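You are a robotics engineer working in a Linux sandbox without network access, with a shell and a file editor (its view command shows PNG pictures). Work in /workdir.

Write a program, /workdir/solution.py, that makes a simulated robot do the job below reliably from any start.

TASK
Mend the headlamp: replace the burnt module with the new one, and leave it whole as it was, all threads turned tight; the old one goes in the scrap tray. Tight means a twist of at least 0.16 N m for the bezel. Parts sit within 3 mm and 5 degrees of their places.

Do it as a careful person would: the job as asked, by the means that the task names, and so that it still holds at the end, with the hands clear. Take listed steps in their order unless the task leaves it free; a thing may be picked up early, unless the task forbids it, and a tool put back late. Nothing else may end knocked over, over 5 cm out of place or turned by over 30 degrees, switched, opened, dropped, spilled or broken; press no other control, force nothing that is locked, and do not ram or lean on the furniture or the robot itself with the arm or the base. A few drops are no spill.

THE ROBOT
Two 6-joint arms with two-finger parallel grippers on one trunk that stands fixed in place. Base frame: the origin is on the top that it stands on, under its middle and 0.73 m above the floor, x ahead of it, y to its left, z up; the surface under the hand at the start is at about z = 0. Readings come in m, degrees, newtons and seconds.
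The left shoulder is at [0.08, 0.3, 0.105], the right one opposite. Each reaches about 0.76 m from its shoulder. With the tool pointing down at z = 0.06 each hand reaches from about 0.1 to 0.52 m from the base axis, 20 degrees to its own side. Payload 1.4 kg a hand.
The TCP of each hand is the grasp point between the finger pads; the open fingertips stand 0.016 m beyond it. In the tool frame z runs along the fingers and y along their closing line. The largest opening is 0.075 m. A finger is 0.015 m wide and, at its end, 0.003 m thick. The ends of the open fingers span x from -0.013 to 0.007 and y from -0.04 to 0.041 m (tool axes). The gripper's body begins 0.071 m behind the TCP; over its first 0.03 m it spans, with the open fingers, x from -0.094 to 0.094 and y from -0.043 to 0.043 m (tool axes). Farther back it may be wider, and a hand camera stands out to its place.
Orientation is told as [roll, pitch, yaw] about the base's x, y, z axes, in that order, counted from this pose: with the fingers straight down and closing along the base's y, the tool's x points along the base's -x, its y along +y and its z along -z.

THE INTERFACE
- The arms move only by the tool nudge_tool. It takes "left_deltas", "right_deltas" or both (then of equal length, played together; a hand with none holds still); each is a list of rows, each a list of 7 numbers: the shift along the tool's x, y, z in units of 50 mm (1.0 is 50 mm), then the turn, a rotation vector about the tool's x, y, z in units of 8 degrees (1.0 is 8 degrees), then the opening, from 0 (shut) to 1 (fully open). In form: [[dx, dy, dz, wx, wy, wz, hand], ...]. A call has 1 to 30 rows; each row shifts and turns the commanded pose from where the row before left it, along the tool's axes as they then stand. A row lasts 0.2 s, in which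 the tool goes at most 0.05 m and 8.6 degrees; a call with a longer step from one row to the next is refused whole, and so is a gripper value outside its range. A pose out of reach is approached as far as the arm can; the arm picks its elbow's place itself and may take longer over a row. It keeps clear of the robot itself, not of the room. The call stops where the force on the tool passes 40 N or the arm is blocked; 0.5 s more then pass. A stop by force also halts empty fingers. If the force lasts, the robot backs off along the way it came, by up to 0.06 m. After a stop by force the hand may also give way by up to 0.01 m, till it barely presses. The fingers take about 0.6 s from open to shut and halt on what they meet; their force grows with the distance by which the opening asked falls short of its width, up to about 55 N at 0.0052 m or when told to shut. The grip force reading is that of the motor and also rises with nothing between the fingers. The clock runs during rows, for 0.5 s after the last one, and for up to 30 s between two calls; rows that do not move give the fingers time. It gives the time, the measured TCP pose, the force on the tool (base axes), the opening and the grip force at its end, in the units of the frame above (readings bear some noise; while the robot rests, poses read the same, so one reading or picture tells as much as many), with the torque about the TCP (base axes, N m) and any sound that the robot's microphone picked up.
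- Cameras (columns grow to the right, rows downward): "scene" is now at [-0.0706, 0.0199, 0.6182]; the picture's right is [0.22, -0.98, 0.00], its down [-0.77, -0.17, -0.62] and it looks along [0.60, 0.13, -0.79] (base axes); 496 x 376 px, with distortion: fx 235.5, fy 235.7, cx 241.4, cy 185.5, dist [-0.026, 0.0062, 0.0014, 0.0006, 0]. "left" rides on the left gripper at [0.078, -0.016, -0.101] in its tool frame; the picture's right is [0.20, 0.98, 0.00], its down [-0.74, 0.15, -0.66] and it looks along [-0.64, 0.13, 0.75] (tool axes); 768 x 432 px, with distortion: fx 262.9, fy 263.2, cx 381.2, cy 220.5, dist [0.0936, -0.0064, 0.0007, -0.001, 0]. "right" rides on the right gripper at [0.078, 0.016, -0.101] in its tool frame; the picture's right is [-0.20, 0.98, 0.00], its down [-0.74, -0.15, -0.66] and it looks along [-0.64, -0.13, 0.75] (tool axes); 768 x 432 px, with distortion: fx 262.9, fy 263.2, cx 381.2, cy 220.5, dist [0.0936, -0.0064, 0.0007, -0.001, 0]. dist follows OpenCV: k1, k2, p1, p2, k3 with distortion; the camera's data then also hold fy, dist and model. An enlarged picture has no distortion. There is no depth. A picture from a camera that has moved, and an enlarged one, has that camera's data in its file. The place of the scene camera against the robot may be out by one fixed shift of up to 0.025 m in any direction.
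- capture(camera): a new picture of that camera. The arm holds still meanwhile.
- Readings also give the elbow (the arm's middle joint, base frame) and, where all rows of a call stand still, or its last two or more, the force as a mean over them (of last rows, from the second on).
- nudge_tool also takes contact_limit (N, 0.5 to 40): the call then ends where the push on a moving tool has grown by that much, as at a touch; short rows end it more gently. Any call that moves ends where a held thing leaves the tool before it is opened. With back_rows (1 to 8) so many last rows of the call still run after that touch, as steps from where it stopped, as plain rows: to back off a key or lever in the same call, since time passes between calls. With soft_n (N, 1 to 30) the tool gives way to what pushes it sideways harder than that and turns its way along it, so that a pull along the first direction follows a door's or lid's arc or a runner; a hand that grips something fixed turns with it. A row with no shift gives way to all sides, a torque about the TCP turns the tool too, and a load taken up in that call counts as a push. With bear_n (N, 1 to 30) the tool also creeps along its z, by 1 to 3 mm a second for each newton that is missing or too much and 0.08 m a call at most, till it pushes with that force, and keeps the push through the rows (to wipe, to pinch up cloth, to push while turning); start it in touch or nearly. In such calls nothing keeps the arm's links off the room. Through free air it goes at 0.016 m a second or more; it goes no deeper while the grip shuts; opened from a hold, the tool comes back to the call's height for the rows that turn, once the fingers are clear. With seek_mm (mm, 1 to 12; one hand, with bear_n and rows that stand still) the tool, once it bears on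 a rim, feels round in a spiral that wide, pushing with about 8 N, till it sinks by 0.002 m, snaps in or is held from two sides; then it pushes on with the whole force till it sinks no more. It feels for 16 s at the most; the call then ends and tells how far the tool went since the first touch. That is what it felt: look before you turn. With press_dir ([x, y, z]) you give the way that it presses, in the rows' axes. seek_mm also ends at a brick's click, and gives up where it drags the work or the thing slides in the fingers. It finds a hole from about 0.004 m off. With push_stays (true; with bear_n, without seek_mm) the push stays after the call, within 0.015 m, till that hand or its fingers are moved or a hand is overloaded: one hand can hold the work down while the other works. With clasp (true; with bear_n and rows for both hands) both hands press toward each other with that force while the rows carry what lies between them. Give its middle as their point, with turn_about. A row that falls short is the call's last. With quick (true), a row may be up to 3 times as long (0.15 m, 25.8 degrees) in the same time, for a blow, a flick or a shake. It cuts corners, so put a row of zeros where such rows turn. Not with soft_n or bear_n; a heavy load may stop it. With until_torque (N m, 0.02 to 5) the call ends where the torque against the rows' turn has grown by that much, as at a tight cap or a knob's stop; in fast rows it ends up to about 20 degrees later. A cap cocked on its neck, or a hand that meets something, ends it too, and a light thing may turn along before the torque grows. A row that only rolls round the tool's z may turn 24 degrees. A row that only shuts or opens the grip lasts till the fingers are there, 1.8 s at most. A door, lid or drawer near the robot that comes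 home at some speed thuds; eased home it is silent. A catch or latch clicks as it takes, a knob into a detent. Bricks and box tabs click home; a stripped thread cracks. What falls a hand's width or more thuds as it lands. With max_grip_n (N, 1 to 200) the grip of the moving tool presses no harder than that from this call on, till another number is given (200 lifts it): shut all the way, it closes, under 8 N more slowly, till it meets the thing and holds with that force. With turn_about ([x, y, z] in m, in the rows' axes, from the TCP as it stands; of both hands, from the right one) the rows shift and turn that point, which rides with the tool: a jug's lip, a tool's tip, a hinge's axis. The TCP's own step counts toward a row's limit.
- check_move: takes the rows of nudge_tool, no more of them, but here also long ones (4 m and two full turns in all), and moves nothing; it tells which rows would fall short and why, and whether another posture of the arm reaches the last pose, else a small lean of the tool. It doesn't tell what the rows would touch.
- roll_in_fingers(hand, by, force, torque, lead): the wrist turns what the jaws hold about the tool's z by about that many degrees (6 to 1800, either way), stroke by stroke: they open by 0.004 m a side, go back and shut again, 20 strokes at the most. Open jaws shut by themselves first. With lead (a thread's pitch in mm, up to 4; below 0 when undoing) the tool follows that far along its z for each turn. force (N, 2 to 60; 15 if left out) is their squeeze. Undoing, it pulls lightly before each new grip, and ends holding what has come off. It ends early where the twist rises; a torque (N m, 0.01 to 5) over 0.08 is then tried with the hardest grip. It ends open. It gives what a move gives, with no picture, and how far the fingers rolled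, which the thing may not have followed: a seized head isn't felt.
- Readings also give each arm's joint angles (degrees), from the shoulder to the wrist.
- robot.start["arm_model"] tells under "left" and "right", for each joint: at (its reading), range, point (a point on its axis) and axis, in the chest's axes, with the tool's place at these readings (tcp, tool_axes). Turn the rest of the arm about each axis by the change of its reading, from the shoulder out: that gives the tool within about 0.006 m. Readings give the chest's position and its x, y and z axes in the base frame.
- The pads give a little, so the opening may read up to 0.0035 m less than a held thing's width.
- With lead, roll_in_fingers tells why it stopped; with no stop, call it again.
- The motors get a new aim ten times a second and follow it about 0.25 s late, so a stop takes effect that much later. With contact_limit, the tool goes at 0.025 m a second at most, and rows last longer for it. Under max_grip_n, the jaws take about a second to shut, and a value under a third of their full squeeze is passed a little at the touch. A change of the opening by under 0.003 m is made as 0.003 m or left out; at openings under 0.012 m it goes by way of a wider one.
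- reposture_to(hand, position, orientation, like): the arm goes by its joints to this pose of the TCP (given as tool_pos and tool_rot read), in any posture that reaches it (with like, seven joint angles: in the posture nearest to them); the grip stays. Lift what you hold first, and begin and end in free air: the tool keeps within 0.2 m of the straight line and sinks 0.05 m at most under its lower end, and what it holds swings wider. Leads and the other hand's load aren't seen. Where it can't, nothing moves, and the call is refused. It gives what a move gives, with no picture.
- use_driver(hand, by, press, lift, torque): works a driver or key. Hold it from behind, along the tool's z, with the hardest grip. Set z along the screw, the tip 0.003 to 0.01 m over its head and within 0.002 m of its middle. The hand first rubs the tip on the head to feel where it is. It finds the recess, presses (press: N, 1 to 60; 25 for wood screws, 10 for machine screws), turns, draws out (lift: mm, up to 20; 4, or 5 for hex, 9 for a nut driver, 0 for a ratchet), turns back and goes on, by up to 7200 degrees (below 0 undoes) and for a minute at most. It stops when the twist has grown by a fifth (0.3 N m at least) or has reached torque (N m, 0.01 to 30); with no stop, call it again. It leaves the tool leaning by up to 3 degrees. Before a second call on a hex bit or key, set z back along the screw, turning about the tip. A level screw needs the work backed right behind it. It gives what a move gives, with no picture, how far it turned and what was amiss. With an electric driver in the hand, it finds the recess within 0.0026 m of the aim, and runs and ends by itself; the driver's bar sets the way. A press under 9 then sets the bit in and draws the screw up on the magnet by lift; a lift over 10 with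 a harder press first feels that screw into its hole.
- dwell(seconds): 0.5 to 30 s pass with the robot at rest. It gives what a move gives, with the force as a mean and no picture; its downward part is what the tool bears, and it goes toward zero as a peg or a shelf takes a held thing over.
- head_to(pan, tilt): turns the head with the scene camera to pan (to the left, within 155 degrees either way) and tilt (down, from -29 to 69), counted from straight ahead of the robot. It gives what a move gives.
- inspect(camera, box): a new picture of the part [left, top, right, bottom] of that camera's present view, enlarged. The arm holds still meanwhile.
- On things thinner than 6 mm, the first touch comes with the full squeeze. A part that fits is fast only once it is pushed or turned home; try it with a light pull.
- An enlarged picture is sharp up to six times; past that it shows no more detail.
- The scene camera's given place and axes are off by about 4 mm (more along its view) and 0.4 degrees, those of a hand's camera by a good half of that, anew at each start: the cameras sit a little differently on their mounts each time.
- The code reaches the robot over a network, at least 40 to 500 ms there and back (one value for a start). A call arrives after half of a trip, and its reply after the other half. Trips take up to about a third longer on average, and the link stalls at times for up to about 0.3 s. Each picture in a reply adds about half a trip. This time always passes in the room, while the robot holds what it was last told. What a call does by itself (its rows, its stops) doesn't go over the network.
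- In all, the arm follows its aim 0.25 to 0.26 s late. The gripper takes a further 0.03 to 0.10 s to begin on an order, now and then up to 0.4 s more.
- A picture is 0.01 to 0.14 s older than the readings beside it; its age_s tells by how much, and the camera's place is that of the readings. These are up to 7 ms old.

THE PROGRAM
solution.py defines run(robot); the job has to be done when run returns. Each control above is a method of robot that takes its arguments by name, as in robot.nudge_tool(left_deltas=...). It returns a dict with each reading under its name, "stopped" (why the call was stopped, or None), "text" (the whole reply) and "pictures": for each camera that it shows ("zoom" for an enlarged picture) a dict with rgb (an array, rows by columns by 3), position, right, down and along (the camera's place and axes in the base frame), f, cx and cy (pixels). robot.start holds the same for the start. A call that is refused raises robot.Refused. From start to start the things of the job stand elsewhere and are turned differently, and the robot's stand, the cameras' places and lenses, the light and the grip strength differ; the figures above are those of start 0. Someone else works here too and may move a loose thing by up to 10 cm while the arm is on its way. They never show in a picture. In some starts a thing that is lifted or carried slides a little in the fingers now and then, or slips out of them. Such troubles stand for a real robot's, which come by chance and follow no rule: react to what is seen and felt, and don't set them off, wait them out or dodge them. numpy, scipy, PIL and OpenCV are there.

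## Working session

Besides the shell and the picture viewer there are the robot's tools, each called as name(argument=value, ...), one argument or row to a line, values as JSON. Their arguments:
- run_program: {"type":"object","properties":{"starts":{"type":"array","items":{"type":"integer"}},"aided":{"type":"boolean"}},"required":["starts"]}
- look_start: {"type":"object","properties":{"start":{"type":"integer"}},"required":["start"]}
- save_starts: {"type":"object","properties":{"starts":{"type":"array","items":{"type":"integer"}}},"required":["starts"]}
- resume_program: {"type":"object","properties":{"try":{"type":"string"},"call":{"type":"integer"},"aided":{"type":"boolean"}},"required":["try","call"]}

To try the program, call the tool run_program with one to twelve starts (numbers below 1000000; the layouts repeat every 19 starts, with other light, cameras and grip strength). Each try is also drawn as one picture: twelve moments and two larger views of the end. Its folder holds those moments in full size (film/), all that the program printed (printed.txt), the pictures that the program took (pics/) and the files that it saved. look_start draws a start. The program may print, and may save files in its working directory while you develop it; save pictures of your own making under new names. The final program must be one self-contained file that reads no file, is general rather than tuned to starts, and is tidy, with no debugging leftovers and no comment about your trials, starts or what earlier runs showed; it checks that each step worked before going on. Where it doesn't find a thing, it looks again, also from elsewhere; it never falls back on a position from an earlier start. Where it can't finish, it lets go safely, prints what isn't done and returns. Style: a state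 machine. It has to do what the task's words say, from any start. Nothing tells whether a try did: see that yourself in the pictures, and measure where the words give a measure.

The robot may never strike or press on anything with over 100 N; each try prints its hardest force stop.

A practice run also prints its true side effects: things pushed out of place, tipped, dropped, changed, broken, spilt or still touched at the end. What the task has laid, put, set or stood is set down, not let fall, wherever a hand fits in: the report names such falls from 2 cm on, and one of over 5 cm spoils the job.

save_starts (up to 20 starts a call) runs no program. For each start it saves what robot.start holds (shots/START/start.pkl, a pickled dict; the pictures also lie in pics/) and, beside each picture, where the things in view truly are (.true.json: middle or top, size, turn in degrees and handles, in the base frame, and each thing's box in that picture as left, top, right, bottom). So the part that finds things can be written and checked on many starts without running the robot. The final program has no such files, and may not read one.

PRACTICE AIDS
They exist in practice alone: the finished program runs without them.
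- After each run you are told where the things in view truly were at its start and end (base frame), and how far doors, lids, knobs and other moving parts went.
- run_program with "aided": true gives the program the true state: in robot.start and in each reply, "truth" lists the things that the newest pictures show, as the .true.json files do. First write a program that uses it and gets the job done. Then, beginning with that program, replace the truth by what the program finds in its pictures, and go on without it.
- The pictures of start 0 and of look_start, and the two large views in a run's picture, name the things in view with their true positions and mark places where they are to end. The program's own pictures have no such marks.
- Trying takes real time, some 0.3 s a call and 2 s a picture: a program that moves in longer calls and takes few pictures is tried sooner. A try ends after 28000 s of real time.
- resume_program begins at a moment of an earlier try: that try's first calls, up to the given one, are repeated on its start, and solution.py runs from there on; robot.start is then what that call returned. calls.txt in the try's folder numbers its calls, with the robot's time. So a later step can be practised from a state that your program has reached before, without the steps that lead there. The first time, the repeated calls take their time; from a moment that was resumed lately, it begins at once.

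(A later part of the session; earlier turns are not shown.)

```bash
cd /workdir && cat src/60_job.py; cat dev.py stub.py build.py sh.sh
```

```text
# ---------------------------------------------------------------- the job

class Step(Enum):
    SURVEY = "find the things"
    UNSCREW = "unscrew the bezel"
    PARK_BEZEL = "take off the bezel"
    PARK_OPTICS = "take off the reflector and lens"
    SCRAP_OLD = "put the burnt module in the scrap tray"
    FIT_NEW = "put in the new module"
    FIT_OPTICS = "put back the reflector and lens"
    FIT_BEZEL = "put back the bezel"
    TIGHTEN = "screw the bezel tight"
    WITHDRAW = "draw the hands clear"
    DONE = "finish"
    RECOVER = "free the hands"


STROKE = 100
THREAD = 1150
PITCH = 0.0015
BEZEL_HOME = 0.0433
TRIES = 4


def tilt_of(pose):
    return float(np.degrees(np.arccos(min(1.0, pose[2, 2]))))


class Job:
    """The state machine, with all that is known of the things.

    feet tells where each part stands that is not being carried, and wound by how many degrees the bezel
    may still be screwed on.
    """

    def __init__(self, robot):
        self.robot = robot
        self.arms = []
        self.scene = self.lamp = self.tray = None
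        self.feet, self.wound = {}, THREAD
        self.step, self.done, self.setbacks = Step.SURVEY, set(), Counter()

    # -- seeing

    def overview(self):
        """An enlarged view of the board from the scene camera."""
        box = self.scene.box_round(grid(*[(half + 0.05, 2 * half + 0.1) for half in BOARD_HALF], (0, 1)))
        view = View(self.robot.inspect(camera="scene", box=box)["pictures"]["zoom"])
        view.pose = self.scene.pose
        return view

    def on_lamp(self, part):
        return part in self.feet and distance(self.feet[part], self.lamp) < 0.012

    def find_standing(self, view, part):
        """Foot of the part if it stands free anywhere in the view, or None."""
        best, merit = None, 0.55
        for foot in part.likely_feet(view):
            for pose, support in part.spot(view, frame(origin=foot), grid((0.005, 0.001), (0.005, 0.001), (0, 1))):
                if support > merit and part.unlikeness(view, pose[None, :3, 3]) < 0.6:
                    best, merit = on_ground(pose[:3, 3]), support
        return best

    def views(self):
        """Views of the board from above and then from nearby."""
        for arm in self.arms:
            self.rest(arm)
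        yield self.overview()
        for arm in self.arms:
            for spin in (0, 60, -60):
                yield self.look_over_board(arm, spin)

    def search(self, part, at_hand):
        """Finds a part that is not where it was, first in the view at hand."""
        for view in itertools.chain([at_hand], self.views()):
            foot = self.find_standing(view, part)
            if foot is not None:
                self.feet[part] = foot
                return
        raise Trouble(f"the {part.name} is nowhere to be seen")

    def sight(self, arm, part, reach, wide=None):
        """Foot of a part that stands near where it was last seen, or None."""
        foot, mounted = self.feet[part], self.on_lamp(part)
        shape = NECK if part is OLD_MODULE and mounted else part
        pose, = arm.measure(wide or arm.look(), (shape, frame(origin=foot), reach))
        if pose is None:
            return None
        self.feet[part] = pose[:3, 3] if mounted and shape is part else at_height(pose[:3, 3], foot[2])
        return pose[:3, 3]

    def seek_tray(self, arm):
        """Looks for the tray from the hand, from the head and from farther back."""
        def views():
            yield arm.look()
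            yield self.overview()
            self.travel(arm, self.lamp + 0.1 * unit(at_height(arm.shoulder - self.lamp, 0)) + 0.08 * UP, 0)
            yield arm.look()
            yield self.overview()

        for tray in map(find_tray, views()):
            if tray is not None:
                return tray
        raise Trouble("the tray is not seen")

    # -- moving

    def skyline(self):
        """Height at which things pass over all that stands on the board."""
        tops = [foot[2] + part.height for part, foot in self.feet.items()] or [BEZEL_HOME + BEZEL.height]
        return 0.008 + max(NECK_TOP, *tops)

    def clear_height(self, arm):
        """Height of the foot at which the fingertips, and a part between them, pass over everything."""
        tips = apply(arm.hold, PADS + 0.004 * UP)[2]
        return self.skyline() - (0 if arm.part else tips - 0.006)

    def travel(self, arm, point, spin, hold=None):
        arm.rise(self.clear_height(arm))
        if hold is not None:
            arm.hold = hold
        arm.move(at_height(point, max(point[2], self.clear_height(arm))), spin)

    def rest(self, arm):
        point = at_height(arm.shoulder + 0.24 * arm.ahead + 0.09 * arm.outward, 0.15)
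        if distance(arm.tool[:3, 3], point) > 0.03:
            self.travel(arm, point, 0, frame(FINGERS_DOWN))

    def use(self, arm):
        for other in self.arms:
            if other is not arm:
                self.rest(other)
        return arm

    def look_over_board(self, arm, spin):
        way = unit(at_height(-arm.shoulder, 0))
        self.travel(self.use(arm), at_height(arm.shoulder + 0.26 * way, 0.17), spin, frame(FINGERS_DOWN))
        return arm.look()

    def obstacles(self, part):
        """All things but the part, as circles in plan view: other parts, the tray, the cradle and the strap."""
        circles = [(foot, other.radius) for other, foot in self.feet.items() if other is not part]
        circles += [(self.tray, 0.057), (self.lamp, 0.05)]
        return circles + [(self.lamp + [0, y, 0], 0.02) for y in np.arange(-5, 6) * 0.03]

    def crowding(self, arm, part, foot, spin):
        """How far the open fingers would stand into other things."""
        fingers = apply(arm.stand(foot, spin), [[0, y * (part.radius + 0.022), 0] for y in (-1, 1)])
        return sum(max(0, radius - distance(finger, place)) for place, radius in self.obstacles(part)
                   for finger in fingers if distance(place, foot) > radius)

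    def best_spin(self, arm, part, foot, hold):
        """Merit and spin for handling the part at that place."""
        mounted = distance(foot, self.lamp) < 0.012
        high = at_height(foot, part.seat + part.height if mounted else self.skyline())
        return max((min(6, arm.margin(foot, spin, hold), arm.margin(high, spin, hold)) - abs(spin) / 100
                    - (0 if mounted else 200 * self.crowding(arm, part, foot, spin)), spin)
                   for spin in (0, -30, 30, -60, 60, -90, 90, -STROKE, STROKE))

    def plan(self, part, goal):
        """The arm, its hold and its spin that best bring the part to the goal."""
        options = []
        for arm in self.arms:
            for lean in (0, 10, 18, 25):
                hold = hold_for(part, lean)
                (here, spin), (there, _) = (self.best_spin(arm, part, foot, hold) for foot in (self.feet[part], goal))
                way = 3 * distance(arm.shoulder, goal) + distance(arm.tool[:3, 3], self.lamp)
                options.append((min(here, there) + 0.2 * max(here, there) - lean / 15 - way, arm, hold, spin))
        merit, *choice = max(options, key=lambda option: option[0])
        if merit < -8:
            raise Trouble(f"the {part.name} is out of reach")
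        return choice

    def free_spot(self, part, arm):
        """A roomy place on the board between the lamp and the arm's shoulder."""
        def merit(spot):
            room = min(distance(spot, place) - radius for place, radius in self.obstacles(part)) - part.radius
            return 10 * min(room, 0.035) - abs(distance(spot, arm.shoulder) - 0.27) - distance(spot, self.lamp)

        spots = on_ground(grid((BOARD_HALF[0] - 0.0365, 0.0155), (BOARD_HALF[1] - 0.0405, 0.02), (0, 1)))
        return max(spots, key=merit)

    # -- handling

    def close_on(self, arm, part, squeeze=None):
        """Centres the open fingers on the part, which is nearly between them, and shuts them."""
        for _ in range(3):
            arm.settle(self.feet[part])
            foot = self.sight(arm, part, 0.004)
            if foot is None:
                raise Trouble(f"the {part.name} is not between the fingers")
            if np.linalg.norm(arm.held[:3, 3] - foot) < 0.0018:
                break
        arm.close(part, squeeze)

    def reach_round(self, arm, part, hold, spin):
        """Brings the open fingers down round the part; False if it has turned up elsewhere."""
        self.travel(self.use(arm), self.feet[part], spin, hold)
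        arm.open(2 * part.radius + 0.028)
        foot = self.sight(arm, part, 0.018)
        if foot is None:
            self.search(part, arm.look())
            return False
        arm.move(at_height(foot, arm.held[2, 3]))
        arm.move(foot, step=0.008)
        return True

    def fetch(self, part, goal):
        """Takes hold of the part with the arm that can bring it to the goal."""
        for _ in range(TRIES):
            arm, hold, spin = self.plan(part, goal)
            if self.reach_round(arm, part, hold, spin):
                self.close_on(arm, part)
                return arm
        raise Trouble(f"the {part.name} is not where it was seen")

    def regard(self, arm, *more):
        """Notes how the part sits in the fingers, and measures more shapes in the same view."""
        pose, *poses = arm.measure(arm.look(), (arm.part, arm.held, 0.005), *more)
        if pose is None and arm.part is OPTICS:
            raise Trouble("the reflector has slid from under the lens")
        if pose is not None and arm.part is not OLD_MODULE:
            arm.hold = np.linalg.inv(pose) @ arm.tool
        return poses

    def lift(self, arm):
        foot = self.feet.pop(arm.part)
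        arm.move(at_height(foot, self.skyline()), step=0.008)
        self.regard(arm)

    def carry(self, arm, foot):
        self.travel(arm, foot, self.best_spin(arm, arm.part, foot, arm.hold)[1])

    def let_go(self, arm, foot):
        """Opens the fingers and draws back; returns where the part is then seen to stand, or None."""
        part = arm.part
        self.feet[part] = foot
        arm.open(2 * part.radius + 0.016)
        arm.rise(self.clear_height(arm))
        return self.sight(arm, part, 0.008)

    def set_down(self, arm, foot):
        part = arm.part
        arm.move(foot + 0.014 * UP, step=0.012)
        self.regard(arm)
        arm.move(foot + 0.006 * UP)
        arm.move(foot - 0.0015 * UP, step=0.002)
        if self.let_go(arm, foot) is None:
            raise Trouble(f"the {part.name} does not stand where it was put")

    def put_aside(self, arm):
        foot = self.free_spot(arm.part, arm)
        self.carry(arm, foot)
        self.set_down(arm, foot)

    def take_off(self, part):
        nearer = min(self.arms, key=lambda arm: distance(arm.shoulder, self.lamp))
        return self.fetch(part, self.free_spot(part, nearer))

    def line_up(self, arm, z, slack):
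        """Holds the part with its foot at that height right over the lamp's neck."""
        target = NECK_FOOT if arm.part is BEZEL else NECK
        for _ in range(5):
            arm.settle(at_height(self.lamp, z))
            neck, = self.regard(arm, (target, frame(origin=self.lamp), 0.005))
            if neck is not None:
                self.lamp = at_height(neck[:3, 3], BODY_TOP)
            if distance(arm.held[:3, 3], self.lamp) < slack and tilt_of(arm.held) < 1.2:
                return

    def seated(self, arm, proud):
        self.regard(arm)
        return arm.held[2, 3] < arm.part.seat + proud

    def fit(self, part, hover, slack, proud):
        """Brings the part to the lamp and lowers it from the hover height onto its seat.

        It may be off the middle by slack beforehand, and over its seat by proud afterwards.
        """
        arm = self.fetch(part, at_height(self.lamp, part.seat))
        self.lift(arm)
        self.carry(arm, at_height(self.lamp, part.seat))
        for _ in range(TRIES):
            arm.move(at_height(self.lamp, hover), step=0.005)
            self.line_up(arm, hover, slack)
            pressed = at_height(self.lamp, part.seat - 0.002)
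            arm.move(pressed, step=0.003)
            if self.seated(arm, proud):
                break
            arm.shake(pressed)
            if self.seated(arm, proud):
                break
        else:
            raise Trouble(f"the {part.name} does not go onto its seat")
        foot = self.let_go(arm, at_height(self.lamp, part.seat))
        if foot is None or foot[2] > part.seat + proud + 0.0003:
            raise Trouble(f"the {part.name} does not sit right")

    def begin_strokes(self, spin):
        """Puts the open fingers of the better placed arm round the bezel on the lamp."""
        hold = hold_for(BEZEL, 0)
        arm = min(self.arms, key=lambda arm: distance(arm.shoulder, self.lamp)
                  + 0.02 * distance(arm.tool[:3, 3], self.lamp))
        if not self.reach_round(arm, BEZEL, hold, spin):
            self.done.discard(Step.FIT_BEZEL)
            raise Trouble("the bezel is not on the lamp")
        return arm

    def wind_on(self, arm, twists):
        """One stroke of screwing, in ever finer steps as the twist grows; True if it ends on the bezel's stop."""
        foot, load, loaded = self.feet[BEZEL], 0, 0
        while arm.spin < STROKE:
            angle = 2 if load > 0.15 else 6 if load > 0.07 else 20
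            arm.move(foot - PITCH * (arm.spin + angle + STROKE) / 360 * UP, min(STROKE, arm.spin + angle))
            twists.append(arm.twist)
            load = arm.twist - np.median(twists[:20])
            loaded += angle * (load > 0.15)
            if load > 0.28 or loaded > 36:
                return True
        return False

    # -- the steps

    def survey(self):
        if not self.arms:
            self.scene = View(self.robot.start["pictures"]["scene"])
            base = find_board(self.scene)
            for pan in (0, 20, -20):
                if base is None:
                    self.robot.head_to(pan=pan, tilt=50)
                    self.scene = View(self.robot.capture(camera="scene")["pictures"]["scene"])
                    base = find_board(self.scene)
            if base is None:
                raise Trouble("the board is not seen")
            self.arms = [Arm(self.robot, side, base) for side in ("left", "right")]
        for view in itertools.chain([self.scene], self.views()):
            lamp, self.tray = find_lamp(view), find_tray(view)
            if lamp is not None and self.tray is not None:
                break
        else:
            raise Trouble("the lamp or the tray is not seen")
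        self.lamp, self.feet[BEZEL] = lamp, at_height(lamp, BEZEL_HOME)
        for arm in sorted(self.arms, key=lambda arm: -distance(arm.shoulder, lamp)):
            for spin in (-50, 50, 0):
                wide = self.look_over_board(arm, spin)
            if not arm.sure:
                raise Trouble(f"the {arm.side} hand does not see the board")
            if self.sight(arm, BEZEL, 0.02, wide) is None:
                raise Trouble("the bezel is not seen")
        self.lamp = at_height(self.feet[BEZEL], BODY_TOP)
        self.feet.update({part: at_height(self.lamp, part.seat) for part in (OLD_MODULE, OPTICS)})
        self.search(NEW_MODULE, wide)

    def unscrew(self):
        arm = self.begin_strokes(STROKE)
        while self.wound > 0:
            arm.move(self.feet[BEZEL], STROKE)
            self.close_on(arm, BEZEL, 30)
            arm.move(self.feet[BEZEL], -STROKE)
            self.wound -= 2 * STROKE
            arm.open()

    def park_bezel(self):
        arm = self.take_off(BEZEL)
        arm.move(self.feet[BEZEL] + 0.02 * UP, step=0.004)
        neck, = self.regard(arm, (NECK_FOOT, frame(origin=self.lamp), 0.004))
        if neck is None and self.setbacks[Step.PARK_BEZEL] < 2:
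            arm.move(self.feet[BEZEL], step=0.003)
            self.wound = 4 * STROKE
            raise Trouble("the lamp does not stay behind")
        self.lift(arm)
        self.put_aside(arm)

    def park_optics(self):
        arm = self.take_off(OPTICS)
        self.lift(arm)
        self.put_aside(arm)

    def scrap_old(self):
        arm = self.fetch(OLD_MODULE, self.tray)
        self.lift(arm)
        for _ in range(TRIES):
            self.carry(arm, self.tray)
            self.tray = self.seek_tray(arm)
            if distance(arm.held[:3, 3], self.tray) < 0.008:
                break
        else:
            raise Trouble("the hand does not get over the tray")
        self.set_down(arm, self.tray)

    def fit_new(self):
        self.fit(NEW_MODULE, hover=0.058, slack=0.0015, proud=0.0025)

    def fit_optics(self):
        self.fit(OPTICS, hover=0.07, slack=0.0012, proud=0.0025)

    def fit_bezel(self):
        self.fit(BEZEL, hover=0.093, slack=0.001, proud=0.0012)

    def tighten(self):
        arm, twists = self.begin_strokes(-STROKE), []
        self.wound = THREAD
        for _ in range(9):
            arm.move(self.feet[BEZEL], -STROKE)
            self.close_on(arm, BEZEL)
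            stiff = self.wind_on(arm, twists)
            arm.open()
            if stiff:
                foot = self.sight(arm, BEZEL, 0.004)
                if foot is not None and foot[2] < BEZEL_HOME + 0.0015:
                    return
                break
        self.done.discard(Step.FIT_BEZEL)
        raise Trouble("the bezel does not screw home")

    def withdraw(self):
        for arm in self.arms:
            self.rest(arm)

    def recover(self):
        """Stands aside what a hand still carries; what has slipped out is first sought under the hand."""
        for arm in self.arms:
            part, below = arm.part, arm.held[:3, 3]
            if part and part not in self.feet and arm.holds(part):
                self.put_aside(arm)
                continue
            if part and part not in self.feet:
                over_lamp = distance(below, self.lamp) < 0.012
                self.feet[part] = at_height(self.lamp, part.seat) if over_lamp else on_ground(below)
            if part:
                arm.open(2 * part.radius + 0.016)
            arm.rise(self.clear_height(arm))

    # -- the order of the steps

    def steps_left(self):
        """Taking apart is due while the parts are in the way; the other steps until they are done."""
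        due = {Step.UNSCREW: self.on_lamp(BEZEL) and self.wound > 0 and Step.FIT_BEZEL not in self.done,
               Step.PARK_BEZEL: self.on_lamp(BEZEL) and self.on_lamp(OLD_MODULE),
               Step.PARK_OPTICS: self.on_lamp(OPTICS) and self.on_lamp(OLD_MODULE),
               Step.RECOVER: False}
        return [step for step in Step if due.get(step, step not in self.done)]

    def run(self):
        while self.step is not Step.DONE:
            try:
                getattr(self, self.step.name.lower())()
                self.done.add(self.step)
                self.step = self.steps_left()[0]
            except Trouble as trouble:
                print(f"Trying to {self.step.value}: {trouble}.")
                self.setbacks[self.step] += 1
                if self.setbacks[self.step] > TRIES:
                    return self.give_up()
                self.step = Step.RECOVER
        print("The headlamp is mended and the burnt module is in the scrap tray.")

    def give_up(self):
        with suppress(Trouble):
            self.recover()
        for arm in self.arms:
            with suppress(Trouble):
                arm.open()
                self.rest(arm)
        print("Not done: " + "; ".join(step.value for step in self.steps_left()[:-1]) + ".")


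def run(robot):
    Job(robot).run()
"""Development wrapper: logs calls, fits and the truth."""
import sys,pickle,time,traceback,importlib,numpy as np,cv2
sys.path.insert(0,'/workdir')
import lamp
from lamp import *
np.set_printoptions(suppress=True,linewidth=220,precision=1,floatmode='fixed')
G=dict(clock=0,n=0,truth={},pic=0,Bc=None); FITS=[]; SH=[]
def out(*a):
    with open('dbg.txt','a') as f: print(f"[{G['n']} {G['clock']:.0f}s]",*a,file=f)
def W(p): return (np.asarray(p)+(G['Bc'] if G['Bc'] is not None else 0))*1000
class Rec:
    def __init__(s,r): s.r=r; s.start=r.start; s.Refused=r.Refused; s.see(r.start)
    def see(s,r):
        G['clock']=r.get('clock',G['clock'])
        for t in r.get('truth') or []:
            if 'centre' in t:
                if t['name']=='headlamp board': G['Bc']=np.array([*t['centre'][:2],0])
                if any(k in t['name'] for k in ('switch','board','leaflet')) or 'foot_top_z' not in t: continue
                v=(*t['centre'][:2],t['foot_top_z'][0],t['tilt'])
                if G['truth'].get(t['name'])!=v: out('      TRUTH',t['name'],np.array(v[:3])*1000,'tilt',t['tilt'],'yaw',t['yaw'])
                G['truth'][t['name']]=v
    def __getattr__(s,name):
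        def call(**kw):
            G['n']+=1; r=getattr(s.r,name)(**kw); s.see(r); G['last']=r
            for p in r.get('pictures',{}).values(): p['n']=G['n']
            extra=[l for l in r['text'].split('\n') if any(k in l for k in ('sound','hear','reach','stopp','Stop','click','thud','crack'))]
            if r['stopped'] or extra: out('   NOTE',r['stopped'],extra)
            return r
        return call
def wrap(cls,name,fn,before=None):
    if not hasattr(cls,name): return
    f=getattr(cls,name)
    def g(s,*a,**k):
        pre=before(s,*a,**k) if before else None
        r=f(s,*a,**k); fn(s,r,pre,*a,**k); return r
    setattr(cls,name,g)
def st(a):
    r=G['last']; h=a.held; e=(a.tool[:3,3]-a.calibration.tool(a.goal)[:3,3])*1000
    return f"{a.side[0]} foot {W(h[:3,3])} tilt {lamp.tilt_of(h):.1f} spin {a.spin:.0f} err {e} F {r.get(a.side+'_wrist_force')} tw {a.twist} w {a.width}"
for m in ('move','shake'): wrap(Arm,m,lambda s,r,pre,*a,m=m,**k:out(m,st(s)))
for m in ('open','close'): wrap(Arm,m,lambda s,r,pre,*a,m=m,**k:out(m,st(s),G['last'].get(s.side+'_gripper_force')))
wrap(Arm,'look',lambda s,r,pre:out('  look',s.sure,'jump',(s.tool[:3,3]-pre)*1000,'dq',np.degrees(s.calibration.values[:6])),lambda s:s.tool[:3,3])
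wrap(Arm,'shake',lambda s,r,pre,*a:SH.append((G['n'],s.side,s.part is not None,s.goal,s.angles,s.command)))
wrap(View,'__init__',lambda s,r,pre,p:setattr(s,'n',p.get('n',0)))
def spot(s,r,pre,v,*a,**k): G['sup']=[round(float(x[1]),2) for x in r]; r or out('    nospot',s.name)
wrap(Shape,'spot',spot)
def fit(s,r,pre,v,p,ex,tilt,rise):
    FITS.append(dict(n=v.n,name=s.name,cam=v.pose,pose=r[0],start=p,expected=ex,rise=rise,share=r[1],tilt=tilt,hidden=np.packbits(v.hidden),zoom=not v.lens.any(),truth=dict(G['truth']),Bc=G['Bc']))
    if not v.lens.any(): out('    fit',s.name,W(r[0][:3,3]),'tilt',np.degrees(r[0][:2,2]),f"sup {G['sup']} share {r[1]:.2f}")
wrap(Shape,'fit',fit)
wrap(Job,'plan',lambda s,r,pre,part,*a:out('PLAN',part.name,r[0].side,'lean',round(float(np.degrees(np.arcsin(r[1][0,2])))),r[2]))
wrap(Job,'find_standing',lambda s,r,pre,v,part:out('  find',part.name,v.n,None if r is None else W(r)))
SHAPES={s.name:s for s in vars(lamp).values() if isinstance(s,Shape)}
class Pk(pickle.Pickler):
    def persistent_id(s,o): return o.name if isinstance(o,Shape) else 'robot' if isinstance(o,Rec) else None
def snap(job,step):
    out('=====',step.name)
    if job.scene is not None:
        for k in ('tones','slopes','board','rim','board_tones'): job.scene.__dict__.pop(k,None)
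    Pk(open(f"state_{G['n']}_{step.name}.pkl",'wb')).dump((job,{k:G[k] for k in ('n','truth','Bc','clock')}))
def load_state(robot,path):
    rec=Rec(robot)
    class Up(pickle.Unpickler):
        def persistent_load(s,p): return rec if p=='robot' else SHAPES[p]
    job,g=Up(open('/workdir/runs/'+path,'rb')).load(); G.update(g); G['last']=robot.start
    return job
for step in Step: wrap(Job,step.name.lower(),lambda *a,**k:None,lambda s,step=step:snap(s,step))
for name in ('find_tray','find_lamp'):
    def g(v,f=getattr(lamp,name),name=name):
        r=f(v); out('  '+name,v.n,None if r is None else W(r)); return r
    setattr(lamp,name,g)
_t=Trouble.__init__
def ti(s,*a): _t(s,*a); out('!!!! TROUBLE',*a)
Trouble.__init__=ti
def run(robot,state=None,script=None):
    t=time.time()
    try:
        if state is None: lamp.run(Rec(robot))
        elif script is None: load_state(robot,state).run()
        else: script(load_state(robot,state))
    except Exception: out(traceback.format_exc()); print(traceback.format_exc()[-600:])
    finally: out('END real',round(time.time()-t)); pickle.dump(FITS,open('fits.pkl','wb')); pickle.dump(SH,open('shakes.pkl','wb'))
import sys
sys.path.insert(0,'/workdir')
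from dev import run
import glob
open('/workdir/lamp.py','w').write(''.join(open(f).read() for f in sorted(glob.glob('/workdir/src/*.py'))).rstrip()+'\n')
#!/bin/bash
# sh.sh RUN FROM_STEP [TO_STEP]: compact log, best fit only
python3 - "$@" <<'P'
import sys,re
run,a=sys.argv[1:3]; b=sys.argv[3] if len(sys.argv)>3 else '@@@'
L=open(f'/workdir/runs/{run}/dbg.txt').read().split('\n'); on=False; out=[]
for l in L:
    n=int(l[1:].split()[0]) if l.startswith('[') else -1
    if (a.isdigit() and n>=int(a)) or '===== '+a in l: on=True
    if on and ((b.isdigit() and n>int(b)) or '===== '+b in l): break
    if not on: continue
    l=re.sub(r' dq \[.*','',l); l=re.sub(r' sup \[.*?\]','',l); l=re.sub(r' +',' ',l)
    if 'look True' in l: continue
    if ' fit ' in l and out and out[-1].split('[')[1]==l.split('[')[1]:
        if float(l.split()[-1])>float(out[-1].split()[-1]): out[-1]=l
        continue
    out.append(l)
print('\n'.join(out))
P
```

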